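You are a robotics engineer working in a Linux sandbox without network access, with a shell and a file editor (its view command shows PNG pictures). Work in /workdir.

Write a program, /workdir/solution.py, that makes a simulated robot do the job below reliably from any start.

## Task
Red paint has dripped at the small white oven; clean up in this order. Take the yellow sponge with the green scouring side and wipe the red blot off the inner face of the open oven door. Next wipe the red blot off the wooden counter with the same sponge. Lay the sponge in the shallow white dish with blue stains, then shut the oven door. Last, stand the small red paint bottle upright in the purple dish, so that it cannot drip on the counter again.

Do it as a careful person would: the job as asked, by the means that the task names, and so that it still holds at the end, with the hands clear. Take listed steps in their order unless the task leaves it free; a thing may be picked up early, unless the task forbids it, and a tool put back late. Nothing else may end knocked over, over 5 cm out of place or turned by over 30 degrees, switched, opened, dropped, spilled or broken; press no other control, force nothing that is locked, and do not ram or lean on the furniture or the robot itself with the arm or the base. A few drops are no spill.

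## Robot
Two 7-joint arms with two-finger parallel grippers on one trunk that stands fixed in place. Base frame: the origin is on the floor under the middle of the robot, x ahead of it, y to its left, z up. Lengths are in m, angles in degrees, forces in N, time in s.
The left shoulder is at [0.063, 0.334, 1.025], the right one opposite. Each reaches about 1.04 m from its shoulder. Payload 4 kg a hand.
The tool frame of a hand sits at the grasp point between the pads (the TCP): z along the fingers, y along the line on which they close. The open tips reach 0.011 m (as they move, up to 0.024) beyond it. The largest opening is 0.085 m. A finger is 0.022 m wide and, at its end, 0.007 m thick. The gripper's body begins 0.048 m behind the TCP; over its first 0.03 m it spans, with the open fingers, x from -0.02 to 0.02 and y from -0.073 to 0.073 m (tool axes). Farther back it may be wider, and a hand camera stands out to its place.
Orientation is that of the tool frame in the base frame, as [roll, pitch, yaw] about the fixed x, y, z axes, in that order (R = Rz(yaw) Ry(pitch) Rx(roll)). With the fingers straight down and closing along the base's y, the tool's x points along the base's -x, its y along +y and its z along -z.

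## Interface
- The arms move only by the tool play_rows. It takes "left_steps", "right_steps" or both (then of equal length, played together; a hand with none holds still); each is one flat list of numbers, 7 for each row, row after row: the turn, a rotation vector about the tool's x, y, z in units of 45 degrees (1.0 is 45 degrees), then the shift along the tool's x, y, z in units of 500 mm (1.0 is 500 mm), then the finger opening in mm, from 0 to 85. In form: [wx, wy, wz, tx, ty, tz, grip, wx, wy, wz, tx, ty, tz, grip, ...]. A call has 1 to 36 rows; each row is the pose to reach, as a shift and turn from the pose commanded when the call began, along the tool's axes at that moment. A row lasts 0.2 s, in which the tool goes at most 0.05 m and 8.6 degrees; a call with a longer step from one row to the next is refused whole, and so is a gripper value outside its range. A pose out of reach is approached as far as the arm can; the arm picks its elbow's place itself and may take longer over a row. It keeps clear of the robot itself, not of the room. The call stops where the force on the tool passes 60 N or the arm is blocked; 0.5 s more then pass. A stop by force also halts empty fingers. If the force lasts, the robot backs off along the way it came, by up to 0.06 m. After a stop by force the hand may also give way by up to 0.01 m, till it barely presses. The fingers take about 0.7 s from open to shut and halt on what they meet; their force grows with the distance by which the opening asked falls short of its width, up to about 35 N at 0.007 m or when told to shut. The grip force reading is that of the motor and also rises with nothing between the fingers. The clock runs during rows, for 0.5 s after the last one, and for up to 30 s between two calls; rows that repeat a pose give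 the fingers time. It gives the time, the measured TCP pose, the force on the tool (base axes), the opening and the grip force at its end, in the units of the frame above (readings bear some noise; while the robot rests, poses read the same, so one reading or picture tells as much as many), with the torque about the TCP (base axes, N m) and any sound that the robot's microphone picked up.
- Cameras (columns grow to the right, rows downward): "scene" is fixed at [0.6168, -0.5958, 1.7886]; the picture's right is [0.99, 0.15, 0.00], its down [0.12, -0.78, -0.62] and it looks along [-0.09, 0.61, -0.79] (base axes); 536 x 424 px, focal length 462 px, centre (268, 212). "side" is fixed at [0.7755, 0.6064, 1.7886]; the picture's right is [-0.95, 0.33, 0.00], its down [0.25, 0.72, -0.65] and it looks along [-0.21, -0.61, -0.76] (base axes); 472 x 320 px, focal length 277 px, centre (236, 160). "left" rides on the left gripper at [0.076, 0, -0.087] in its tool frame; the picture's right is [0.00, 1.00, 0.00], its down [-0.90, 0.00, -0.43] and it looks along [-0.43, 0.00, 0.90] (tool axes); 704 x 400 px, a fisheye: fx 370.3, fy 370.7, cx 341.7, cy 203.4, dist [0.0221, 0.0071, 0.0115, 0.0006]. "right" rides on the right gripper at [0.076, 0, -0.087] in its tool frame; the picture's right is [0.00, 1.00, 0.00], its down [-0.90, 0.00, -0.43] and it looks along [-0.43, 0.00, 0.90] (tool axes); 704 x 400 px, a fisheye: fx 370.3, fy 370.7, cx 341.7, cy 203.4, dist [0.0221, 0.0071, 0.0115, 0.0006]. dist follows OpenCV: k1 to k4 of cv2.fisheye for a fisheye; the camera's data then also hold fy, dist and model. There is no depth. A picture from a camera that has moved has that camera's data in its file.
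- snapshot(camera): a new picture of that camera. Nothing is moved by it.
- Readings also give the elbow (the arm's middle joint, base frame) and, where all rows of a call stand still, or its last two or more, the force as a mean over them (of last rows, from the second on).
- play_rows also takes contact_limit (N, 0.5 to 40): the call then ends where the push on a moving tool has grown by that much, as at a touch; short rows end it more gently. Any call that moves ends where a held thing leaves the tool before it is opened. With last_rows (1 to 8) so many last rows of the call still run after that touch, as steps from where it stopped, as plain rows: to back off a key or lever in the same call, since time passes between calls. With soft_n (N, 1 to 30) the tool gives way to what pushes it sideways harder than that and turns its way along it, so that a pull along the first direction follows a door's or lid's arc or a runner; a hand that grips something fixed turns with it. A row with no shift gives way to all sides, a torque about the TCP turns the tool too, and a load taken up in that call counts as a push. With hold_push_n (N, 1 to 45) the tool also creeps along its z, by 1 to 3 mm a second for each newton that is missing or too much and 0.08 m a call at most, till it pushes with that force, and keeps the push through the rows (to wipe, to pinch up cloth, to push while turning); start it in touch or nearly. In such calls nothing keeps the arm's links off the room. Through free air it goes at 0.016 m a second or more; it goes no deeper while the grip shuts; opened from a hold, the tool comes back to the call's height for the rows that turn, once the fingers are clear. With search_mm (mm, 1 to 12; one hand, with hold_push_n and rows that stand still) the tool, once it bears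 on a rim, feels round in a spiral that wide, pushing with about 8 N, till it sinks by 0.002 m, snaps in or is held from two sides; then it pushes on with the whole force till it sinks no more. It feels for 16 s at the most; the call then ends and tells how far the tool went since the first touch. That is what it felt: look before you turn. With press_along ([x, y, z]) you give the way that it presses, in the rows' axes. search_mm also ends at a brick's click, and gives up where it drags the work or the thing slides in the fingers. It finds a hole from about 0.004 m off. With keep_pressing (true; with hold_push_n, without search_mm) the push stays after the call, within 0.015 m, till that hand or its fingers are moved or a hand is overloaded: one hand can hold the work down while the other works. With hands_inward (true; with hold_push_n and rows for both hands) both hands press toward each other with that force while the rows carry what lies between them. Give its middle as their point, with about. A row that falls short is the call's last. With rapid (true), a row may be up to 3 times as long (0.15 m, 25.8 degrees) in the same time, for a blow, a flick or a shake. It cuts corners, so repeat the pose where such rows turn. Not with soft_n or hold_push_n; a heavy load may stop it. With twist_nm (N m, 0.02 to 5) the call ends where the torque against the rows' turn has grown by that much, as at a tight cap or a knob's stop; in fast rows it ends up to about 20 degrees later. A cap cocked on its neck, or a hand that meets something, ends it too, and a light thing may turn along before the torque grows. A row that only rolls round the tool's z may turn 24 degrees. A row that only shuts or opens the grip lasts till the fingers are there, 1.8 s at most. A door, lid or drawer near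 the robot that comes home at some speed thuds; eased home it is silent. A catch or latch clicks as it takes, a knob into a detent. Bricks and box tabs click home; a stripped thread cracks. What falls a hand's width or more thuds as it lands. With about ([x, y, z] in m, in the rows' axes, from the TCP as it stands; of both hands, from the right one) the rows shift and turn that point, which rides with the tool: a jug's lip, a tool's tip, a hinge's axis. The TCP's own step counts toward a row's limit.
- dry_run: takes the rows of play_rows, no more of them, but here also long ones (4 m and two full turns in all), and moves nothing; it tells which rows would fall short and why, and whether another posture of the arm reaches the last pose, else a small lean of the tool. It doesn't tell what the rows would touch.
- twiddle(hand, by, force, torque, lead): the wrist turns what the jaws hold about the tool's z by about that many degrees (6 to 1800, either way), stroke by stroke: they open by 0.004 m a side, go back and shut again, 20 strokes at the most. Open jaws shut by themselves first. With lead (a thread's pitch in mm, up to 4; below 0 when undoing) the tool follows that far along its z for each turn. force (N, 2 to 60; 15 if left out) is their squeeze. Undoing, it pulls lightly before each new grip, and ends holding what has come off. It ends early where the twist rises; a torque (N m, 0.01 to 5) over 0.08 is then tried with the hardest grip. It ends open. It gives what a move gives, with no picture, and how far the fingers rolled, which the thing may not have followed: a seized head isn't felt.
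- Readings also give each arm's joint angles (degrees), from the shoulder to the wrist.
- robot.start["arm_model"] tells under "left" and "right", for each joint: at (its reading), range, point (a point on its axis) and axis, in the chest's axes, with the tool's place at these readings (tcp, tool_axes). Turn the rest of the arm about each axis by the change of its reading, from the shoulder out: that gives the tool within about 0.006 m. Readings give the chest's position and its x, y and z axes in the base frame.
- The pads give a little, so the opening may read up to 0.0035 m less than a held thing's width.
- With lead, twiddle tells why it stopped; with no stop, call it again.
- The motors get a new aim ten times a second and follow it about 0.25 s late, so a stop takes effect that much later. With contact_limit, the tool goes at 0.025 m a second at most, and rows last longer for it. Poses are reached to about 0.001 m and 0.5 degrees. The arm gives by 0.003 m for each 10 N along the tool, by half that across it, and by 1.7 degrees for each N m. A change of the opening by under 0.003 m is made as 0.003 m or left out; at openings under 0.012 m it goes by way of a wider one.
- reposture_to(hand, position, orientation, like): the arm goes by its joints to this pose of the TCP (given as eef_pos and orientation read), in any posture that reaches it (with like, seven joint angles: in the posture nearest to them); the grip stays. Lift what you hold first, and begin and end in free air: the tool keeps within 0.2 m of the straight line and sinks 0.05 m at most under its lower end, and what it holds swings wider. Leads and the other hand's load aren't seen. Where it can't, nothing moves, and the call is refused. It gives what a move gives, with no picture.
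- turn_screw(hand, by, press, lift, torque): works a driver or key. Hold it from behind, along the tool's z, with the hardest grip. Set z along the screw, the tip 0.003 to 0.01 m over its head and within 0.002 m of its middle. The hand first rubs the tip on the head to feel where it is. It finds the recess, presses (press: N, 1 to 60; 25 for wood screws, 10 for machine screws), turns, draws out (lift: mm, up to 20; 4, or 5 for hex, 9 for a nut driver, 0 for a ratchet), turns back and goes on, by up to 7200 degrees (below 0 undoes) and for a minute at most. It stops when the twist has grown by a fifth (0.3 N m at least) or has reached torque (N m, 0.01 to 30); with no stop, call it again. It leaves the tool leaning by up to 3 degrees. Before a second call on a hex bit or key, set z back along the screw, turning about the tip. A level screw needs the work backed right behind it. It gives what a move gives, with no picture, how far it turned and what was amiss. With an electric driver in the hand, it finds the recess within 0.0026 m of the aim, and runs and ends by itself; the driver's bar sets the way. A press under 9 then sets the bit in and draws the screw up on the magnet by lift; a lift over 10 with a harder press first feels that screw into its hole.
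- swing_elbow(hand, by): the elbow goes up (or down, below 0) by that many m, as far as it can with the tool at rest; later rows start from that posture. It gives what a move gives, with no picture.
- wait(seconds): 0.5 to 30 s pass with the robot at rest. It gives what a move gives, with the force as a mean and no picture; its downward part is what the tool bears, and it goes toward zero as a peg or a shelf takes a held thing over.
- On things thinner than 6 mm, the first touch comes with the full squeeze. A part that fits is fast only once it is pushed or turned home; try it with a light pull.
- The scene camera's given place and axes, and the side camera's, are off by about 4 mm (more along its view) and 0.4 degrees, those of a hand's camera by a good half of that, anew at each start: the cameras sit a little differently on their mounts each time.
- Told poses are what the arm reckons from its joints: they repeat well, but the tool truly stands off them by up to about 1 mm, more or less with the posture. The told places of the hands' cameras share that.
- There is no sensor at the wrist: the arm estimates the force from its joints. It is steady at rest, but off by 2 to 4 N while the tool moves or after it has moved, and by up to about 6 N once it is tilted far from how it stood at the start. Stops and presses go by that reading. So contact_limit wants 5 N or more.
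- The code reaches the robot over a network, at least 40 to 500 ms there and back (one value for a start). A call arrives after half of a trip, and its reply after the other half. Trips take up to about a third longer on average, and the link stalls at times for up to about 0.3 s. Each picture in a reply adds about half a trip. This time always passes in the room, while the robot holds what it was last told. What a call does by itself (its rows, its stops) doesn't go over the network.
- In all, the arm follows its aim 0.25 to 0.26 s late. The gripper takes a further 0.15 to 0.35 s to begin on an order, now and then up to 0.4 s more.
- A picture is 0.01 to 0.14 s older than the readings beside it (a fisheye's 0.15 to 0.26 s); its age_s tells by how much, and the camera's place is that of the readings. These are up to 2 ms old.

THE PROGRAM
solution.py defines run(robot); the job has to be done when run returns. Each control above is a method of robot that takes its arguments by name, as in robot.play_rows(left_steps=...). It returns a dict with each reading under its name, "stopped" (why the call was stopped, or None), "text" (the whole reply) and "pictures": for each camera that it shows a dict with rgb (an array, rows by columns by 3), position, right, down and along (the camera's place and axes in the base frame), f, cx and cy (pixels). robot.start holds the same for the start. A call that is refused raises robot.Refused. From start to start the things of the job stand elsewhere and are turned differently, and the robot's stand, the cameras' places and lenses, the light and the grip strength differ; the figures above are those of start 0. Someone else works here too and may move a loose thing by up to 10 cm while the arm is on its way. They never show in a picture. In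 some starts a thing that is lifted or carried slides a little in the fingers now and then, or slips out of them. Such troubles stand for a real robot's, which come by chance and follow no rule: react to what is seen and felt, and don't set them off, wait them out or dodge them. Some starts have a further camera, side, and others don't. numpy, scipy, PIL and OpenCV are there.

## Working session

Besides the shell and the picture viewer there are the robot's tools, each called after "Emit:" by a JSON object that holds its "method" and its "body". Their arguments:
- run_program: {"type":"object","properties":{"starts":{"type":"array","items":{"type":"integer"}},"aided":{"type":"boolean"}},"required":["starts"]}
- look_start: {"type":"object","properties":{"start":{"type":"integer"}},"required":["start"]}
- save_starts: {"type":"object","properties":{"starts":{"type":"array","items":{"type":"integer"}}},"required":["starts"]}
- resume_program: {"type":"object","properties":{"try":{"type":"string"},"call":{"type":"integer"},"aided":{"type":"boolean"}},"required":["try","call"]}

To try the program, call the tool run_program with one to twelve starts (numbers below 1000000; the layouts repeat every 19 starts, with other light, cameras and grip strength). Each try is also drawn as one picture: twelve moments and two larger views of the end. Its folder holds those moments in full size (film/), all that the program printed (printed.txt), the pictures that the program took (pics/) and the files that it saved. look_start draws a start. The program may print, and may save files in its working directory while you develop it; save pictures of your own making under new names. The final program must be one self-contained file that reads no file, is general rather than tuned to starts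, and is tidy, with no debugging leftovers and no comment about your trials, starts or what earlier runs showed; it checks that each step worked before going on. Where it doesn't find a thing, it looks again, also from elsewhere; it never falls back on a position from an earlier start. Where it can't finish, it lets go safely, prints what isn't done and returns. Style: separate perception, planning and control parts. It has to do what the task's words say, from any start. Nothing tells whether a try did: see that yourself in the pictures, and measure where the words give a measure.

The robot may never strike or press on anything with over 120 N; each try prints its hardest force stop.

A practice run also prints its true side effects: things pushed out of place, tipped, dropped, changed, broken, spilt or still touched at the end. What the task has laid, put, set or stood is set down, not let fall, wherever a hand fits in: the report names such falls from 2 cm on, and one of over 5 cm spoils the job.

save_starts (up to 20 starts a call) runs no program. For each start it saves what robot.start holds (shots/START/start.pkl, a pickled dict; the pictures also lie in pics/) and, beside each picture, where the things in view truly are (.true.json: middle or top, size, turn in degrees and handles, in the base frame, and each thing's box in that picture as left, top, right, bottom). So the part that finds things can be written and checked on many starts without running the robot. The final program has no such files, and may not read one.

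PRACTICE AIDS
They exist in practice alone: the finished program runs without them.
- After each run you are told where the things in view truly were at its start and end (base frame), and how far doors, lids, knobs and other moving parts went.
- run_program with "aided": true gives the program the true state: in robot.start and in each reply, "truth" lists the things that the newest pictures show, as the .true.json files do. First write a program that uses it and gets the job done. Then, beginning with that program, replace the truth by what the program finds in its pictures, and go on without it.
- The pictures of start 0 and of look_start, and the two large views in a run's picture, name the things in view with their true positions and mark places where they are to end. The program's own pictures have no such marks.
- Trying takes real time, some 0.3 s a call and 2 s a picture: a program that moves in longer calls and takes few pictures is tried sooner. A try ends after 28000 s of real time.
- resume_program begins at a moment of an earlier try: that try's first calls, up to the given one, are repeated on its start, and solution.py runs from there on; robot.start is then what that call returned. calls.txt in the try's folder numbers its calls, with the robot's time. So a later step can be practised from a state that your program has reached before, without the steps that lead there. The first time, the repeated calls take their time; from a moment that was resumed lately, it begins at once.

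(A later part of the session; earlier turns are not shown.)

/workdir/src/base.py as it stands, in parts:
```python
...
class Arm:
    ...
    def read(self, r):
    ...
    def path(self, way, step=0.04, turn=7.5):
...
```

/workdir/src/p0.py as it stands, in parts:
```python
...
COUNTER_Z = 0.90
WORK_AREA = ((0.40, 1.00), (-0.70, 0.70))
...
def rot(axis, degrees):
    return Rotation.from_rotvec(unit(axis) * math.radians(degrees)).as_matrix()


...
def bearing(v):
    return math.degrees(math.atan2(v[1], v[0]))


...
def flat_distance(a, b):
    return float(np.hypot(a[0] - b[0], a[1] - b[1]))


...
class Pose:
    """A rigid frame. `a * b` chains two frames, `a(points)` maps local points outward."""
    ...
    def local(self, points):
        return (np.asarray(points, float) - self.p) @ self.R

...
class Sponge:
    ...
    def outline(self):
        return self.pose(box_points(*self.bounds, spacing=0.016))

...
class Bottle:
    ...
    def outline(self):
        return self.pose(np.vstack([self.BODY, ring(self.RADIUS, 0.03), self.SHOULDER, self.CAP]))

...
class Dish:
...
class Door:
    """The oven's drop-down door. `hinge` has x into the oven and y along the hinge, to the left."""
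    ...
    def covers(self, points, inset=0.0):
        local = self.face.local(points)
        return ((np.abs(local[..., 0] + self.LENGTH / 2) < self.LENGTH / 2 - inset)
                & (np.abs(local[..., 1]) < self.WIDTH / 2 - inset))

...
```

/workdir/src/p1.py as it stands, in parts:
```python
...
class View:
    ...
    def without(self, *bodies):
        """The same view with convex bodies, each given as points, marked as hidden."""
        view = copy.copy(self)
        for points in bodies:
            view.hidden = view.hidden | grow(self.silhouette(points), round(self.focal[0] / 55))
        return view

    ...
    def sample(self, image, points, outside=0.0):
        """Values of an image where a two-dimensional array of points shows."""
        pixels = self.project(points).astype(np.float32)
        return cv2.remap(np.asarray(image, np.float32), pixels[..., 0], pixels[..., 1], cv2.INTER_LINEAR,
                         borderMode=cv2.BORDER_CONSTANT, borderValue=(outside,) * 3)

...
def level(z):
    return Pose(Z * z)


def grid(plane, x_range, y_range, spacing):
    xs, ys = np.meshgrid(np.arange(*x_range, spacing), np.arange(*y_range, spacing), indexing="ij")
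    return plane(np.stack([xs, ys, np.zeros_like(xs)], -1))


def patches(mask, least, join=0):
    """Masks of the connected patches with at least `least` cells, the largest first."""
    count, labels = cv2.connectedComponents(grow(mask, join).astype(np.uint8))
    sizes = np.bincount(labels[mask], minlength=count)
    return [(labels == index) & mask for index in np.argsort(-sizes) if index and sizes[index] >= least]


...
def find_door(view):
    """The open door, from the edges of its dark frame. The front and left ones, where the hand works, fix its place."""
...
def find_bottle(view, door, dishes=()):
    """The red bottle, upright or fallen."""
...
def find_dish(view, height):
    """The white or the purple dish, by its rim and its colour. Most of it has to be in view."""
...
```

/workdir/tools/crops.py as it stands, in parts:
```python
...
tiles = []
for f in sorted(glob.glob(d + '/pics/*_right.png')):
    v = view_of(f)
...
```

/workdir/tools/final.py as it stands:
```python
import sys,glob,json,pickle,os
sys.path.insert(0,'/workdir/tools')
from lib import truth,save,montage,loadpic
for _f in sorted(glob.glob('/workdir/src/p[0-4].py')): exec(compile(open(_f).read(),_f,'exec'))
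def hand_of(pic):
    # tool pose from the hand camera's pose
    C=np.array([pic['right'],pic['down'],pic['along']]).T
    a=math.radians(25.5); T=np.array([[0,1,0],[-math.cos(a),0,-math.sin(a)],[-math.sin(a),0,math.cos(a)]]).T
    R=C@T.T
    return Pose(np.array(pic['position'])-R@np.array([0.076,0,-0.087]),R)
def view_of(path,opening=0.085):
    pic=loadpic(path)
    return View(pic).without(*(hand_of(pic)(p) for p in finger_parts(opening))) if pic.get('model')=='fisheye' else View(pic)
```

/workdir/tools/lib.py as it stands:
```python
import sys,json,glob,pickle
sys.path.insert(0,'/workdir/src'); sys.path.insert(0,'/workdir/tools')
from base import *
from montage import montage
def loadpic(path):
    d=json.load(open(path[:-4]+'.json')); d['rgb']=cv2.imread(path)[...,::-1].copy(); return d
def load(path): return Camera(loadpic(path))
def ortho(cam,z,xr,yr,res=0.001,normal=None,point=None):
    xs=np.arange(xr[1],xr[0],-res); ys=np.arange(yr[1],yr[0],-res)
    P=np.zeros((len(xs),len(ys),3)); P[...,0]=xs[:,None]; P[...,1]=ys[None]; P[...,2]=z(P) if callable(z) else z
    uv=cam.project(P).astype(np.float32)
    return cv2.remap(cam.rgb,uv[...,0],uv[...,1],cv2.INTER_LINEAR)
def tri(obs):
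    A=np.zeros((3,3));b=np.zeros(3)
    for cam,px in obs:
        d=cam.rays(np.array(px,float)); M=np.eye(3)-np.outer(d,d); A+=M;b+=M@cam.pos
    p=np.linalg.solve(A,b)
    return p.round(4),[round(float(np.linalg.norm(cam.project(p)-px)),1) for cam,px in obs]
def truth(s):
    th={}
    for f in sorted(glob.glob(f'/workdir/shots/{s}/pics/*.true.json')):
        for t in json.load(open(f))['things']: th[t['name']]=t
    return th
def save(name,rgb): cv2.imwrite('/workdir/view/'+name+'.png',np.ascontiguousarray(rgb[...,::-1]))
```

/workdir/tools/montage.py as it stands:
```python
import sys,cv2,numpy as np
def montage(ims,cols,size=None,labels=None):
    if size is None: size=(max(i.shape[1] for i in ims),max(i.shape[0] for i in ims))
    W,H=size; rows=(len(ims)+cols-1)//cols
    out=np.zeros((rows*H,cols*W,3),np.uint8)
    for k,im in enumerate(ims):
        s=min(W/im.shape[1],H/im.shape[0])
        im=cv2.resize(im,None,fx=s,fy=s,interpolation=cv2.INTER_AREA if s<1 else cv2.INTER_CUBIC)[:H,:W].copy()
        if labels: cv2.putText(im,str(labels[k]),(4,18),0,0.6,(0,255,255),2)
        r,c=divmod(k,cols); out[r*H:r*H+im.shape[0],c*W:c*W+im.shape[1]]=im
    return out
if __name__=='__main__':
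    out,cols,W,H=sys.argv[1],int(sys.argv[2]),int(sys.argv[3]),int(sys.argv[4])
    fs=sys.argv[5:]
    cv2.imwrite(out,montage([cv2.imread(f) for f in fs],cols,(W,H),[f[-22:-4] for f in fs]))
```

View /workdir/runs/028_start114/film.png

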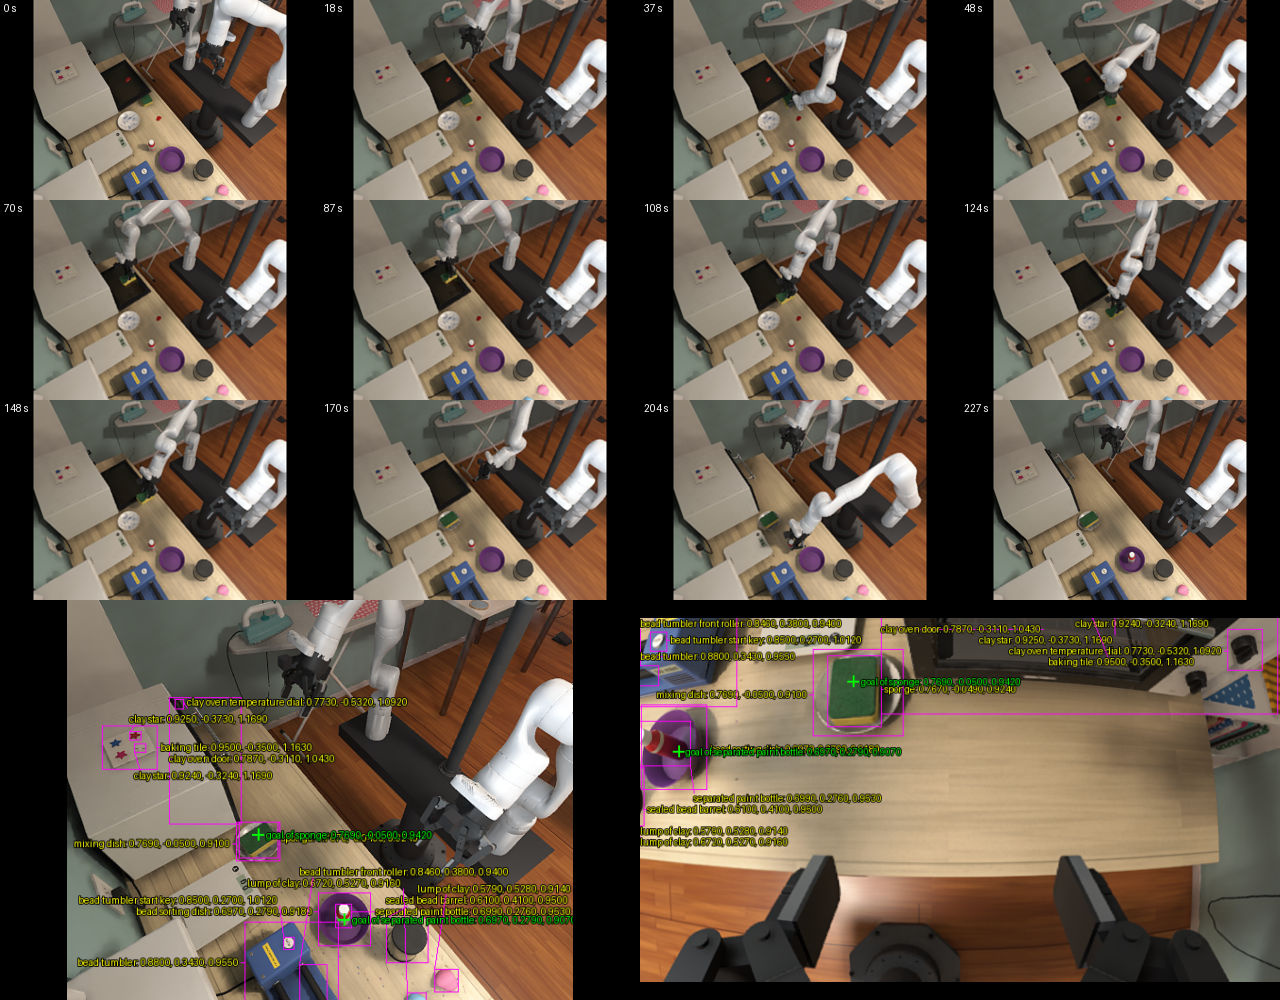

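```bash
cd /workdir/tools; cat > sheet.py <<'E'
"""sheet.py out run: before / after views of both blots for each try of a run"""
from final import *
import sys
out, run = sys.argv[1:3]
rows = []
for d in sorted(glob.glob(f'../runs/{run}_start*')):
    files = sorted(glob.glob(d + '/pics/*_right.png'))
    views = [(f, view_of(f)) for f in files]
    door = find_door(views[1][1])
    h = door.hinge.p
    tiles = []
    for c in (np.array([h[0] - 0.158, h[1], 0.948]), np.array([h[0] - 0.177, h[1] + 0.34, 0.9])):
        sel = [(f, v) for f, v in views if abs(abs(v.position[1] - c[1]) - 0.125) < 0.02 and abs(v.position[0] - c[0]) < 0.08 and abs(v.axes[0][1]) > 0.995 and abs(v.axes[2][2] + 1) < 0.02]
        P = grid(Pose(c, rot(Y, 7.3) if c[2] > 0.92 else None), (-0.065, 0.065), (-0.08, 0.08), 0.001)
        for f, v in ((sel[0], sel[-1]) if sel else (views[1], views[1])):
            im = (v.sample(v.rgb, P)[::-1, ::-1, ::-1] * 255)
            im = np.clip(im * (2.5 if c[2] > 0.92 else 1), 0, 255).astype(np.uint8).copy()
            cv2.putText(im, d.split('start')[-1] + ':' + os.path.basename(f)[:3] + f' n{len(sel)}', (3, 12), 0, 0.4, (0, 255, 255), 1)
            tiles.append(im)
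    rows.append(np.hstack(tiles))
if len(rows) % 2: rows.append(rows[0] * 0)
cv2.imwrite(out, np.vstack([np.hstack([rows[i], rows[i][:, :8] * 0 + 255, rows[i + 1]]) for i in range(0, len(rows), 2)]))
E
python3 sheet.py ../view/a.png 028
```

```text
(no output)
```

View /workdir/view/a.png

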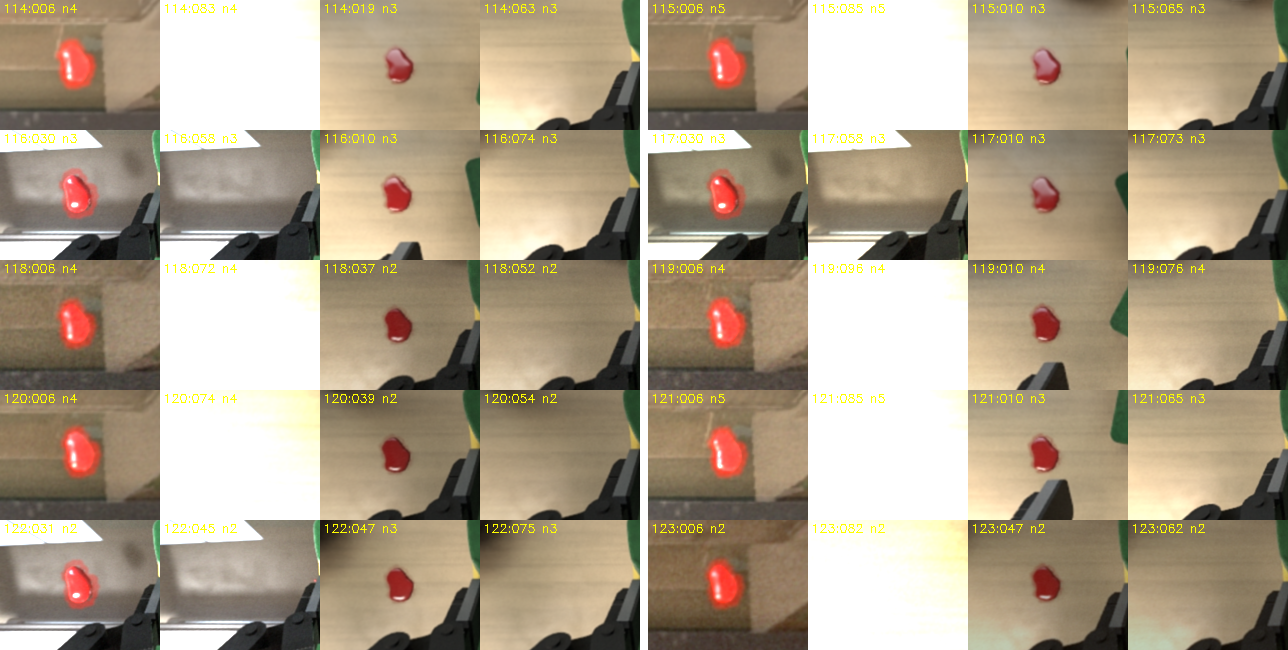

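```bash
cd /workdir/tools; python3 - <<'E'
s=open('sheet.py').read()
s=s.replace("and abs(v.axes[2][2] + 1) < 0.02]","and abs(v.axes[2][2] + 1) < 0.02 and np.linalg.norm(v.position - views[1][1].position) > 0.01]")
s=s.replace("(views[1], views[1])):","(views[1], views[1])):").replace("abs(v.position[0] - c[0]) < 0.08","abs(v.position[0] - c[0]) < 0.1")
s=s.replace("abs(v.axes[0][1]) > 0.995 and abs(v.axes[2][2] + 1) < 0.02","v.green[v.shape[0] // 2:, 280:420].mean() > 0.15")
open('sheet.py','w').write(s)
E
python3 sheet.py ../view/a.png 028
```

```text
(no output)
```

View /workdir/view/a.png

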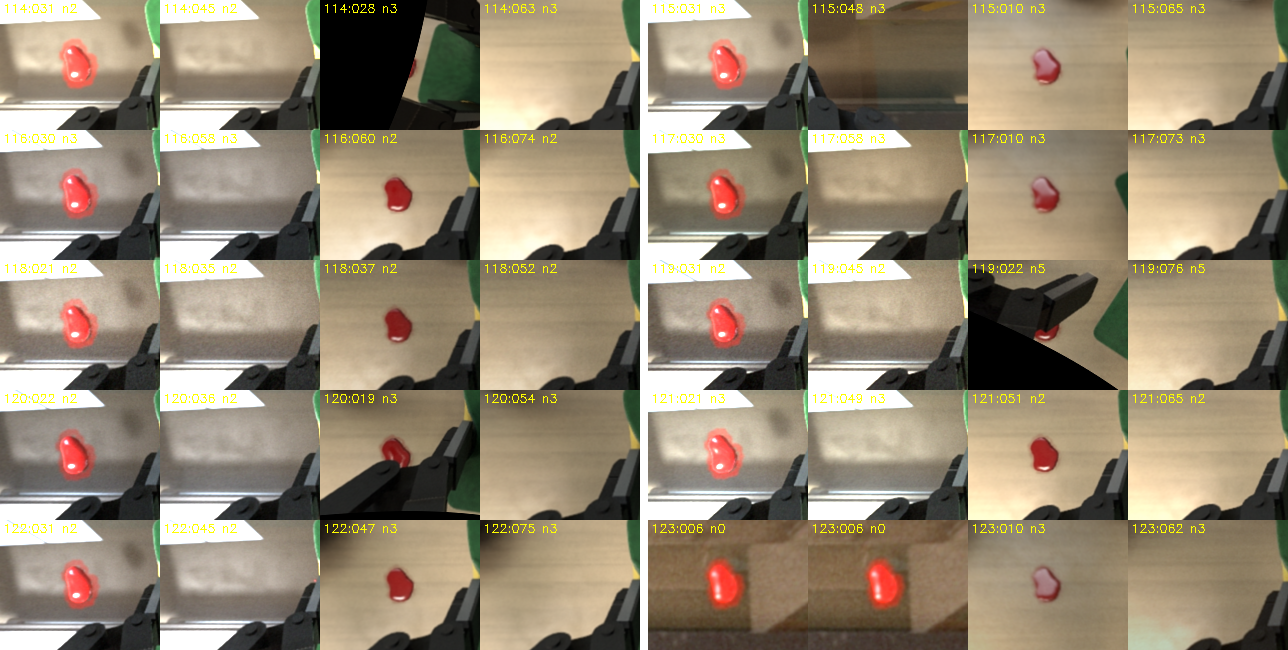

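```bash
cd /workdir; ls runs/028_start123/pics | grep right.png | tr '\n' ' '; ls runs/028_start122/pics | grep right.png | tr '\n' ' '; cd tools; python3 montage.py ../view/a.png 2 704 400 ../runs/028_start123/pics/0{30,31,44,45}_right.png ../runs/028_start122/pics/0{31,45}_right.png 2>&1 | tail -3
```

```text
000_right.png 006_right.png 010_right.png 018_right.png 020_right.png 026_right.png 030_right.png 044_right.png 047_right.png 062_right.png 065_right.png 072_right.png 073_right.png 082_right.png 000_right.png 006_right.png 010_right.png 020_right.png 022_right.png 028_right.png 031_right.png 045_right.png 047_right.png 063_right.png 075_right.png 079_right.png 086_right.png 087_right.png 095_right.png     s=min(W/im.shape[1],H/im.shape[0])
            ^^^^^^^^
AttributeError: 'NoneType' object has no attribute 'shape'
```

```bash
cd /workdir/tools; python3 montage.py ../view/a.png 2 704 400 ../runs/028_start123/pics/0{30,44}_right.png ../runs/028_start122/pics/0{31,45}_right.png ../runs/028_start122/pics/0{63,75}_right.png
```

```text
(no output)
```

View /workdir/view/a.png

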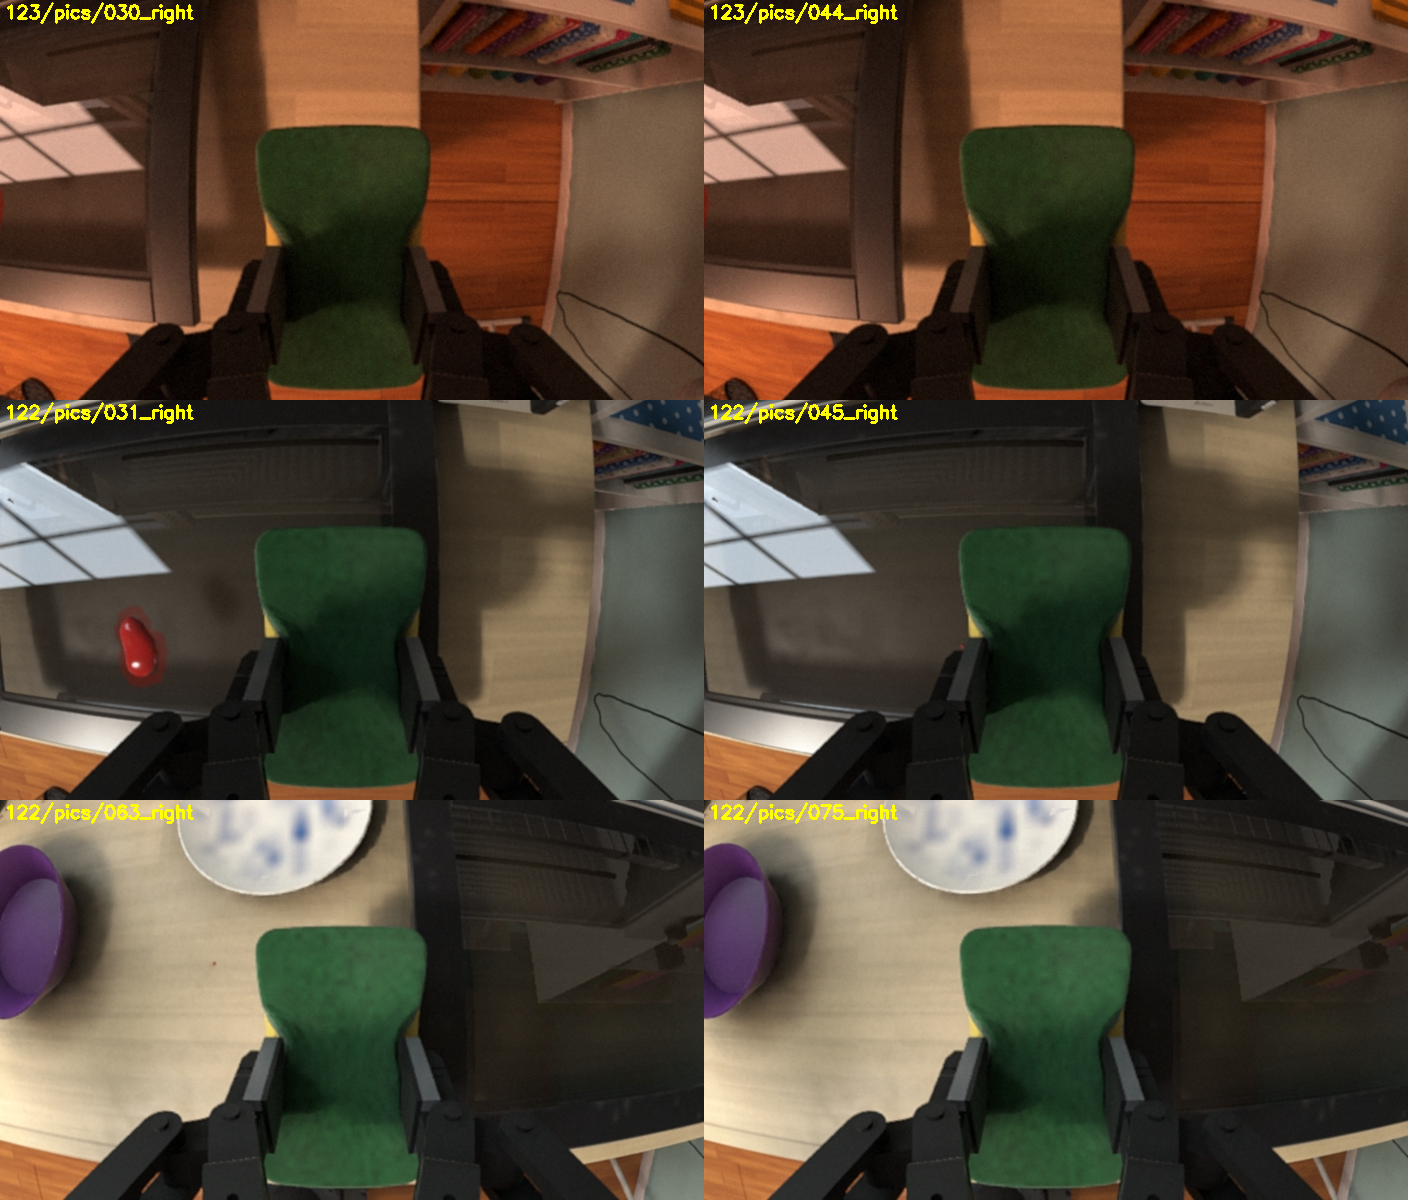

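```bash
cd /workdir/tools; cat final.py; cat > t123.py <<'E'
from final import *
d='../runs/028_start123/pics/'
v=view_of(d+'006_right.png')
door=find_door(v); print(door.hinge.p, bearing(door.hinge.R[:,0]))
surface=door.face; spacing=0.001
corners = surface.local(np.array([[x, y, surface.p[2]] for x in WORK_AREA[0] for y in WORK_AREA[1]]))
places = grid(surface, *zip(corners.min(0)[:2], corners.max(0)[:2]), spacing)
red = v.sample(v.red * ~v.hidden, places) * door.covers(places,0.012)
log = v.sample(v.log, places)
for patch in patches(red > 0.3, least=60, join=4):
    middle, radius = cv2.minEnclosingCircle(np.argwhere(patch).astype(np.float32))
    r,g,b=log[patch].T
    print(places[round(middle[0]), round(middle[1])].round(3), round(radius), patch.sum(), np.median(r-g).round(2), np.median(b-g).round(2), np.sum((r-g)**2).round())
raw=cv2.imread(d+'006_right.png')
cv2.imwrite('../view/a.png', np.vstack([np.hstack([raw,(v.rgb[...,::-1]*255).astype(np.uint8)]), np.hstack([np.dstack([v.red*255]*3).astype(np.uint8), np.clip(v.rgb[...,::-1]*255*2.5,0,255).astype(np.uint8)])]))
E
python3 t123.py
```

```text
import sys,glob,json,pickle,os
sys.path.insert(0,'/workdir/tools')
from lib import truth,save,montage,loadpic
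for _f in sorted(glob.glob('/workdir/src/p[0-4].py')): exec(compile(open(_f).read(),_f,'exec'))
def hand_of(pic):
    # tool pose from the hand camera's pose
    C=np.array([pic['right'],pic['down'],pic['along']]).T
    a=math.radians(25.5); T=np.array([[0,1,0],[-math.cos(a),0,-math.sin(a)],[-math.sin(a),0,math.cos(a)]]).T
    R=C@T.T
    return Pose(np.array(pic['position'])-R@np.array([0.076,0,-0.087]),R)
def view_of(path,opening=0.085):
    pic=loadpic(path)
    return View(pic).without(*(hand_of(pic)(p) for p in finger_parts(opening))) if pic.get('model')=='fisheye' else View(pic)
[ 0.785  -0.3145  0.922 ] 0.0
[ 0.627 -0.31   0.948] 24 1326 1.06 -0.23 1716.0
[ 0.597 -0.452  0.952] 8 83 0.51 -0.07 22.0
```

View /workdir/view/a.png

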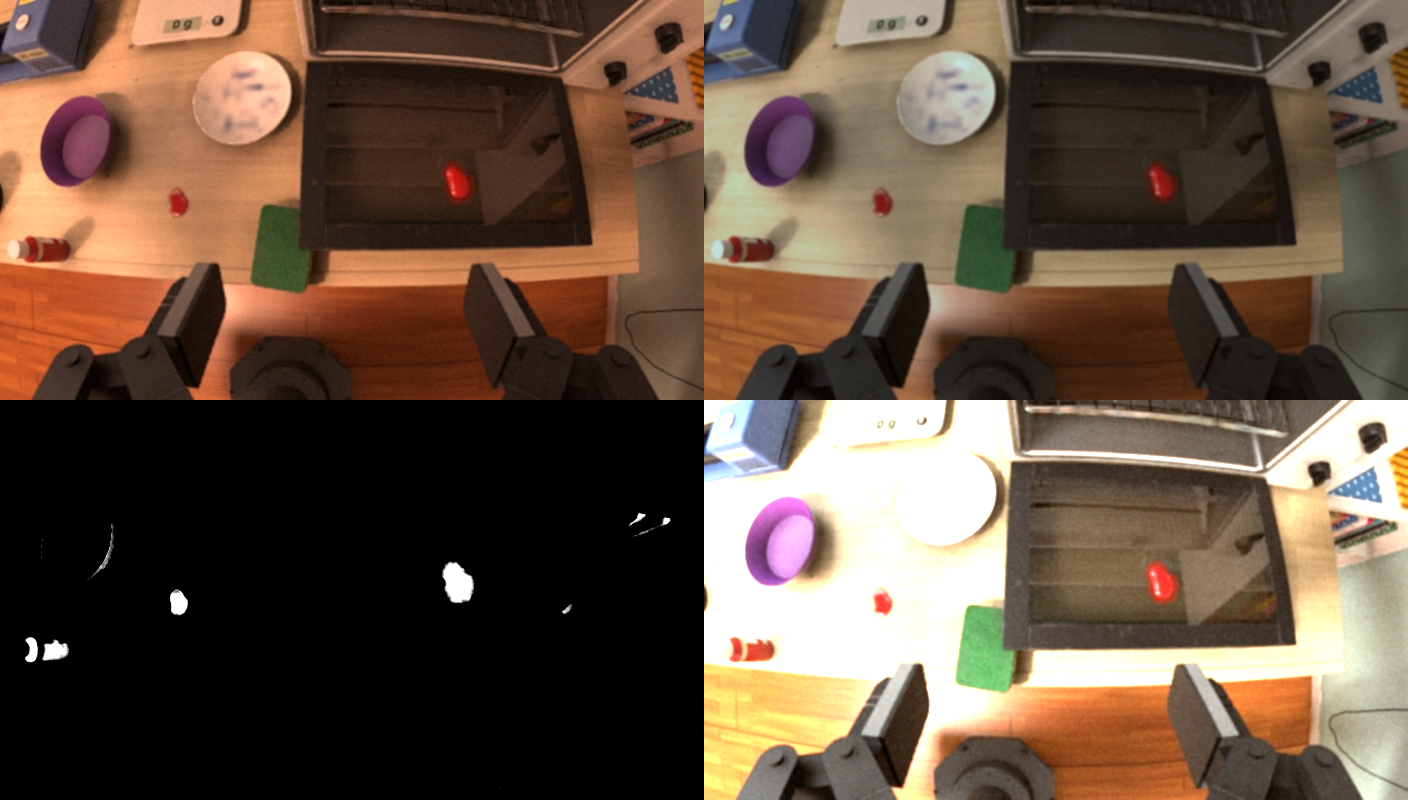

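```bash
cd /workdir/tools; ls ../shots | wc -l; ls ../shots | sort -n | tr '\n' ' '; cat > tblot.py <<'E'
from final import *
from multiprocessing import Pool
def cands(v, surface, allowed):
    spacing=0.001
    corners = surface.local(np.array([[x, y, surface.p[2]] for x in WORK_AREA[0] for y in WORK_AREA[1]]))
    places = grid(surface, *zip(corners.min(0)[:2], corners.max(0)[:2]), spacing)
    red = v.sample(v.red * ~v.hidden, places) * allowed(places)
    log = v.sample(v.log, places)
    for patch in patches(red > 0.3, least=40, join=4):
        middle, radius = cv2.minEnclosingCircle(np.argwhere(patch).astype(np.float32))
        r,g,b=log[patch].T
        yield places[round(middle[0]), round(middle[1])], round(radius), int(patch.sum()), float(np.median(r-g)), float(np.median(b-g)), float(np.sum((r-g)**2))
def one(d):
    fs=sorted(glob.glob(d+'/pics/*_right.png'))
    if len(fs)<2: return []
    v=view_of(fs[1])
    if abs(v.position[1]+0.18)>0.02 or v.position[2]<1.3: return []
    door=find_door(v)
    if not door: return []
    out=[]
    for c in cands(v,door.face,lambda p: door.covers(p,0.012)):
        out.append((d.split('/')[-1],'door',flat_distance(c[0],door.hinge.p+(-0.158,0,0))<0.02,*c))
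    def on_counter(points):
        x, y, _ = np.moveaxis(door.hinge.local(points), -1, 0)
        return (x > -Door.LENGTH - 0.02) & (x < 0.03) & (y > Door.WIDTH / 2)
    b=find_bottle(v,door)
    vv=v.without(b.outline()) if b else v
    for c in cands(vv,level(COUNTER_Z),on_counter):
        out.append((d.split('/')[-1],'ctr',flat_distance(c[0],door.hinge.p+(-0.177,0.34,0))<0.02,*c))
    return out
ds={}
for d in sorted(glob.glob('../runs/*_start*')): ds[d.split('start')[-1]]=d
with Pool(4) as p: res=sum(p.map(one,list(ds.values())),[])
for kind in('door','ctr'):
    t=np.array([r[4:] for r in res if r[1]==kind and r[2]])
    print(kind,len(t),'radius,area,r-g,b-g,score'); print(' min',t.min(0).round(2)); print(' med',np.median(t,0).round(2)); print(' max',t.max(0).round(2)); print(' ratio',(t[:,3]/t[:,2]).min().round(2),(t[:,3]/t[:,2]).max().round(2))
    for r in res:
        if r[1]==kind and not r[2]: print('  false',r[0],r[3].round(3),r[4],r[5],round(r[6],2),round(r[7],2),round(r[8]))
E
nproc; python3 tblot.py
```

```text
19
0 1 2 3 4 5 6 7 8 9 10 11 12 13 14 15 16 17 18 2
door 64 radius,area,r-g,b-g,score
 min [ 2.40000e+01  1.32600e+03  8.80000e-01 -2.30000e-01  1.39751e+03]
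 med [ 2.50000e+01  1.44800e+03  9.80000e-01 -1.60000e-01  1.60975e+03]
 max [ 2.60000e+01  1.51700e+03  1.06000e+00 -1.20000e-01  1.82601e+03]
 ratio -0.22 -0.13
  false 016_start8 [ 0.608 -0.489  0.951] 24 176 0.41 -0.12 31
  false 004_start11 [ 0.621 -0.447  0.95 ] 6 53 0.44 -0.05 11
  false 017_start5 [ 0.601 -0.453  0.953] 5 41 0.4 -0.06 7
  false 008_start19 [ 0.635 -0.447  0.948] 19 407 0.43 -0.08 90
  false 008_start23 [ 0.629 -0.441  0.949] 15 189 0.44 -0.05 39
  false 008_start25 [ 0.63  -0.445  0.949] 13 147 0.44 -0.07 31
  false 008_start26 [ 0.625 -0.447  0.949] 10 60 0.44 -0.09 11
  false 008_start27 [ 0.631 -0.476  0.948] 27 324 0.39 -0.09 51
  false 008_start28 [ 0.629 -0.448  0.949] 13 75 0.4 -0.09 14
  false 011_start39 [ 0.601 -0.455  0.952] 9 89 0.43 -0.04 17
  false 011_start42 [ 0.601 -0.441  0.952] 9 67 0.44 -0.05 13
  false 011_start43 [ 0.603 -0.449  0.952] 12 151 0.48 0.03 35
  false 012_start44 [ 0.6   -0.451  0.952] 9 94 0.43 -0.03 17
  false 015_start46 [ 0.608 -0.478  0.951] 26 525 0.46 -0.08 111
  false 015_start47 [ 0.599 -0.452  0.952] 6 43 0.41 -0.06 7
  false 015_start48 [ 0.604 -0.48   0.951] 28 594 0.45 -0.05 120
  false 012_start49 [ 0.601 -0.453  0.952] 8 66 0.45 -0.03 13
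  false 012_start52 [ 0.602 -0.448  0.952] 8 113 0.46 -0.05 23
  false 015_start56 [ 0.603 -0.454  0.952] 10 117 0.45 -0.02 23
  false 015_start62 [ 0.604 -0.445  0.952] 12 164 0.47 0.03 36
  false 017_start1 [ 0.6   -0.45   0.952] 9 101 0.45 0.01 20
  false 017_start10 [ 0.61  -0.48   0.951] 32 859 0.43 -0.09 160
  false 017_start10 [ 0.661 -0.504  0.945] 7 66 0.38 0.02 10
  false 017_start6 [ 0.602 -0.457  0.952] 7 52 0.42 -0.05 9
  false 027_start82 [ 0.599 -0.452  0.952] 9 112 0.43 -0.03 20
  false 027_start87 [ 0.603 -0.447  0.952] 11 196 0.51 -0.01 52
  false 027_start90 [ 0.607 -0.45   0.952] 15 309 0.46 0.02 65
  false 028_start119 [ 0.597 -0.455  0.952] 6 43 0.41 -0.09 7
  false 028_start120 [ 0.602 -0.456  0.952] 9 89 0.41 -0.06 15
  false 028_start122 [ 0.607 -0.483  0.951] 22 305 0.42 -0.08 56
  false 028_start123 [ 0.597 -0.452  0.952] 8 83 0.51 -0.07 22
ctr 64 radius,area,r-g,b-g,score
 min [ 1.6000e+01  5.3900e+02  5.0000e-01 -1.5000e-01  1.8733e+02]
 med [ 1.7000e+01  6.9800e+02  9.6000e-01 -8.0000e-02  6.7886e+02]
 max [1.8000e+01 7.4000e+02 1.2000e+00 1.0000e-02 9.2216e+02]
 ratio -0.15 0.03
  false 004_start11 [0.542 0.278 0.9  ] 36 1377 0.87 -0.19 968
  false 004_start11 [0.692 0.166 0.9  ] 30 138 0.35 0.08 17
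  false 017_start5 [0.756 0.389 0.9  ] 20 1000 1.0 -0.12 941
  false 017_start5 [0.734 0.326 0.9  ] 16 345 0.59 -0.21 123
  false 017_start5 [0.726 0.298 0.9  ] 11 166 0.71 -0.29 82
  false 008_start19 [0.692 0.252 0.9  ] 39 900 0.41 0.06 148
  false 008_start20 [0.705 0.195 0.9  ] 7 56 0.33 -0.03 6
  false 008_start21 [0.711 0.194 0.9  ] 38 692 0.39 0.05 106
  false 008_start23 [0.708 0.205 0.9  ] 18 144 0.35 0.07 18
  false 008_start24 [0.738 0.332 0.9  ] 17 446 0.57 -0.19 149
  false 008_start24 [0.731 0.303 0.9  ] 12 213 0.74 -0.29 115
  false 008_start25 [0.669 0.184 0.9  ] 23 378 0.38 0.03 57
  false 008_start26 [0.709 0.206 0.9  ] 36 458 0.36 0.08 60
  false 008_start26 [0.606 0.324 0.9  ] 16 420 0.57 -0.18 140
  false 008_start26 [0.606 0.296 0.9  ] 12 200 0.67 -0.23 91
  false 008_start27 [0.529 0.257 0.9  ] 34 418 0.78 -0.23 246
  false 008_start28 [0.544 0.242 0.9  ] 31 870 0.83 -0.2 554
  false 008_start28 [0.543 0.304 0.9  ] 17 387 0.95 -0.05 308
  false 008_start28 [0.678 0.157 0.9  ] 20 143 0.34 0.05 16
  false 011_start38 [0.666 0.242 0.9  ] 14 96 0.34 0.07 11
  false 011_start38 [0.712 0.232 0.9  ] 8 64 0.35 0.08 8
  false 011_start40 [0.63  0.368 0.9  ] 12 251 0.73 -0.26 131
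  false 011_start40 [0.698 0.187 0.9  ] 9 59 0.34 0.07 7
  false 011_start39 [0.724 0.189 0.9  ] 30 429 0.35 0.05 51
  false 011_start42 [0.696 0.217 0.9  ] 9 87 0.32 0.02 9
  false 011_start43 [0.753 0.389 0.9  ] 21 1085 0.98 -0.06 982
  false 011_start43 [0.732 0.327 0.9  ] 18 482 0.59 -0.17 167
  false 011_start43 [0.723 0.299 0.9  ] 13 221 0.73 -0.27 115
  false 012_start44 [0.674 0.196 0.9  ] 22 337 0.34 0.03 40
  false 012_start45 [0.603 0.328 0.9  ] 17 400 0.59 -0.21 142
  false 012_start45 [0.693 0.208 0.9  ] 24 349 0.35 0.04 44
  false 012_start45 [0.6   0.299 0.9  ] 11 155 0.7 -0.29 74
  false 015_start47 [0.674 0.158 0.9  ] 21 202 0.32 -0.01 20
  false 015_start48 [0.761 0.354 0.9  ] 41 2295 0.87 -0.21 1605
  false 015_start48 [0.785 0.417 0.9  ] 20 803 0.95 -0.06 717
  false 012_start49 [0.67  0.164 0.9  ] 6 52 0.32 0.0 5
  false 012_start51 [0.744 0.26  0.9  ] 16 171 0.34 0.04 19
  false 012_start52 [0.568 0.294 0.9  ] 34 1668 0.83 -0.24 1092
  false 012_start52 [0.568 0.354 0.9  ] 20 932 0.88 -0.1 676
  false 012_start52 [0.659 0.22  0.9  ] 11 53 0.34 0.06 6
  false 012_start53 [0.61  0.372 0.9  ] 21 979 0.93 -0.09 775
  false 012_start53 [0.612 0.308 0.9  ] 35 670 0.66 -0.24 319
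  false 012_start53 [0.7   0.268 0.9  ] 22 285 0.36 0.04 38
  false 012_start54 [0.78  0.061 0.9  ] 27 203 0.34 -0.04 24
  false 012_start55 [0.656 0.223 0.9  ] 15 200 0.35 0.02 25
  false 015_start56 [0.572 0.336 0.9  ] 39 1506 0.83 -0.22 969
  false 015_start56 [0.692 0.234 0.9  ] 31 279 0.36 0.08 37
  false 015_start59 [0.626 0.368 0.9  ] 12 242 0.75 -0.28 133
  false 015_start59 [0.698 0.194 0.9  ] 29 232 0.33 0.01 26
  false 015_start60 [0.737 0.146 0.9  ] 26 362 0.35 0.04 46
  false 015_start62 [0.758 0.4   0.9  ] 20 941 1.0 -0.09 867
  false 015_start62 [0.735 0.336 0.9  ] 16 365 0.55 -0.19 114
  false 015_start62 [0.728 0.306 0.9  ] 11 148 0.67 -0.27 65
  false 015_start63 [0.664 0.195 0.9  ] 18 119 0.34 0.06 13
  false 015_start74 [0.648 0.212 0.9  ] 9 71 0.33 0.05 8
  false 016_start2 [0.631 0.372 0.9  ] 13 289 0.75 -0.26 162
  false 016_start2 [0.685 0.198 0.9  ] 13 128 0.34 0.05 15
  false 016_start3 [0.736 0.149 0.9  ] 24 131 0.33 0.04 15
  false 017_start10 [0.76  0.359 0.9  ] 42 2255 0.87 -0.23 1625
  false 017_start10 [0.786 0.421 0.9  ] 20 620 0.99 -0.05 574
  false 017_start4 [0.702 0.213 0.9  ] 9 70 0.35 0.07 8
  false 017_start6 [0.668 0.19  0.9  ] 18 234 0.34 0.03 27
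  false 027_start78 [0.692 0.197 0.9  ] 26 238 0.36 0.04 30
  false 027_start78 [0.628 0.37  0.9  ] 10 151 0.7 -0.28 73
  false 027_start79 [0.732 0.15  0.9  ] 16 90 0.32 0.05 10
  false 027_start82 [0.674 0.189 0.9  ] 29 377 0.34 0.0 44
  false 027_start83 [0.606 0.331 0.9  ] 17 467 0.61 -0.19 174
  false 027_start83 [0.707 0.21  0.9  ] 32 289 0.35 0.08 34
  false 027_start83 [0.604 0.302 0.9  ] 12 204 0.72 -0.27 106
  false 027_start83 [0.615 0.38  0.9  ] 11 133 0.69 -0.18 64
  false 027_start87 [0.538 0.274 0.9  ] 30 1180 0.85 -0.23 820
  false 027_start87 [0.542 0.332 0.9  ] 18 575 0.95 -0.11 468
  false 027_start88 [0.742 0.204 0.9  ] 26 141 0.34 0.08 16
  false 027_start90 [0.571 0.285 0.9  ] 34 1726 0.83 -0.23 1134
  false 027_start90 [0.571 0.345 0.9  ] 20 964 0.94 -0.09 776
  false 027_start90 [0.674 0.206 0.9  ] 13 142 0.35 0.07 18
  false 027_start94 [0.574 0.334 0.9  ] 37 1464 0.79 -0.21 854
  false 027_start94 [0.679 0.232 0.9  ] 10 86 0.35 0.07 10
  false 028_start114 [0.688 0.25  0.9  ] 35 632 0.37 0.05 87
  false 028_start116 [0.628 0.371 0.9  ] 12 226 0.71 -0.25 111
  false 028_start116 [0.708 0.19  0.9  ] 31 190 0.34 0.08 23
  false 028_start117 [0.713 0.164 0.9  ] 16 118 0.32 -0.01 12
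  false 028_start118 [0.715 0.201 0.9  ] 25 60 0.33 0.06 7
  false 028_start119 [0.754 0.393 0.9  ] 20 1027 1.03 -0.11 1017
  false 028_start119 [0.733 0.331 0.9  ] 17 406 0.62 -0.21 157
  false 028_start119 [0.725 0.302 0.9  ] 12 206 0.76 -0.31 116
  false 028_start121 [0.603 0.324 0.9  ] 16 398 0.59 -0.2 139
  false 028_start121 [0.706 0.21  0.9  ] 37 308 0.34 0.05 35
  false 028_start121 [0.61  0.377 0.9  ] 16 246 0.76 -0.14 150
  false 028_start121 [0.601 0.296 0.9  ] 10 155 0.69 -0.26 73
  false 028_start123 [0.684 0.159 0.9  ] 38 346 0.38 -0.01 50
```

```bash
cd /workdir/tools; cat > tblot2.py <<'E'
from final import *
from multiprocessing import Pool
def cands(v, surface, allowed, xr, yr):
    spacing=0.001
    places = grid(surface, xr, yr, spacing)
    red = v.sample(v.red * ~v.hidden, places) * allowed(places)
    log = v.sample(v.log, places)
    for patch in patches(red > 0.3, least=60, join=4):
        middle, radius = cv2.minEnclosingCircle(np.argwhere(patch).astype(np.float32))
        r,g,b=log[patch].T
        if radius<45: yield places[round(middle[0]), round(middle[1])], round(radius), int(patch.sum()), float(np.median(r-g)), float(np.percentile(r-g,90)), float(np.sum((r-g)**2))
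def one(d):
    fs=sorted(glob.glob(d+'/pics/*_right.png')); ls=sorted(glob.glob(d+'/pics/*_left.png'))
    if len(fs)<3 or len(ls)<2: return []
    v=view_of(fs[1])
    if abs(v.position[1]+0.18)>0.02 or v.position[2]<1.3: return []
    door=find_door(v)
    if not door: return []
    lv=view_of(ls[1])
    b=find_bottle(lv,door); pd=find_dish(lv,Dish.PURPLE_HEIGHT)
    if not b or not pd: return []
    def on_counter(points):
        x, y, _ = np.moveaxis(door.hinge.local(points), -1, 0)
        return (x > -Door.LENGTH - 0.02) & (x < 0.03) & (y > Door.WIDTH / 2)
    out=[]
    for tag,v in (('look',v),('top',view_of(fs[2])),('left',lv)):
        for c in cands(v,door.face,lambda p: door.covers(p,0.012),(-0.24,0),(-0.18,0.18)):
            out.append((d.split('/')[-1],'door',tag,flat_distance(c[0],door.hinge.p+(-0.158,0,0))<0.02,*c))
        for c in cands(v.without(b.outline(),pd.outline()),level(COUNTER_Z),on_counter,(0.5,0.9),(-0.2,0.7)):
            out.append((d.split('/')[-1],'ctr',tag,flat_distance(c[0],door.hinge.p+(-0.177,0.34,0))<0.02,*c))
    return out
ds={}
for d in sorted(glob.glob('../runs/*_start*')): ds[d.split('start')[-1]]=d
with Pool(2) as p: res=sum(p.map(one,list(ds.values())),[])
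np.set_printoptions(suppress=True)
for kind in('door','ctr'):
  for tag in ('look','top','left'):
    for ok in (True,False):
        t=np.array([r[5:] for r in res if r[1]==kind and r[2]==tag and r[3]==ok])
        if len(t): print(kind,tag,'true ' if ok else 'false',len(t),'radius,area,med,p90,score  min',t.min(0).round(2),'max',t.max(0).round(2))
for r in res:
    if (not r[3] and r[8]>0.58) or (r[3] and r[8]<0.75): print(r[:4],r[4].round(3),r[5],r[6],round(r[7],2),round(r[8],2),round(r[9]))
E
python3 tblot2.py
```

```text
door look true  63 radius,area,med,p90,score  min [  25.   1330.      0.89    1.37 1397.95] max [  26.   1518.      1.06    1.53 1825.32]
door look false 26 radius,area,med,p90,score  min [ 7.   60.    0.38  0.44  9.9 ] max [ 32.   852.     0.51   0.6  159.15]
door top true  59 radius,area,med,p90,score  min [  24.   1365.      0.75    1.11 1070.02] max [  38.   1884.      1.03    1.53 1878.86]
door top false 37 radius,area,med,p90,score  min [12.   74.    0.38  0.42 15.94] max [ 44.   925.     0.54   0.67 214.67]
door left false 17 radius,area,med,p90,score  min [ 8.   69.    0.33  0.34  8.98] max [ 33.   479.     0.41   0.43  66.68]
ctr look true  63 radius,area,med,p90,score  min [ 16.   539.     0.5    0.87 187.33] max [ 18.   740.     1.2    1.5  922.16]
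ctr look false 1 radius,area,med,p90,score  min [ 19.   170.     0.36   0.41  22.17] max [ 19.   170.     0.36   0.41  22.17]
ctr top true  63 radius,area,med,p90,score  min [ 16.   304.     0.46   0.8  100.74] max [  18.    740.      1.37    1.53 1049.46]
ctr top false 8 radius,area,med,p90,score  min [ 8.   69.    0.32  0.34  8.67] max [ 27.   284.     0.9    1.12 128.14]
ctr left true  63 radius,area,med,p90,score  min [ 16.   547.     1.25   1.56 915.  ] max [  18.    788.      1.57    1.73 1485.94]
ctr left false 62 radius,area,med,p90,score  min [ 22.   362.     0.51   0.55  87.68] max [ 27.   750.     0.56   0.58 204.91]
('008_start19', 'door', 'look', False) [ 0.634 -0.447  0.948] 18 408 0.43 0.6 90
('008_start20', 'door', 'top', False) [ 0.587 -0.315  0.954] 12 74 0.48 0.58 17
('011_start42', 'ctr', 'top', False) [0.636 0.264 0.9  ] 16 154 0.9 1.12 124
('011_start42', 'ctr', 'top', False) [0.613 0.211 0.9  ] 27 104 0.64 0.75 44
('012_start44', 'ctr', 'top', False) [0.712 0.162 0.9  ] 16 196 0.81 1.04 128
('015_start47', 'door', 'top', False) [ 0.621 -0.41   0.949] 44 428 0.5 0.63 115
('012_start55', 'ctr', 'left', False) [0.582 0.581 0.9  ] 25 537 0.55 0.58 143
('027_start84', 'ctr', 'left', False) [0.581 0.481 0.9  ] 26 442 0.54 0.58 115
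('027_start87', 'door', 'look', False) [ 0.604 -0.447  0.952] 11 198 0.51 0.6 52
('028_start123', 'door', 'top', False) [ 0.62  -0.42   0.949] 35 234 0.54 0.67 73
```

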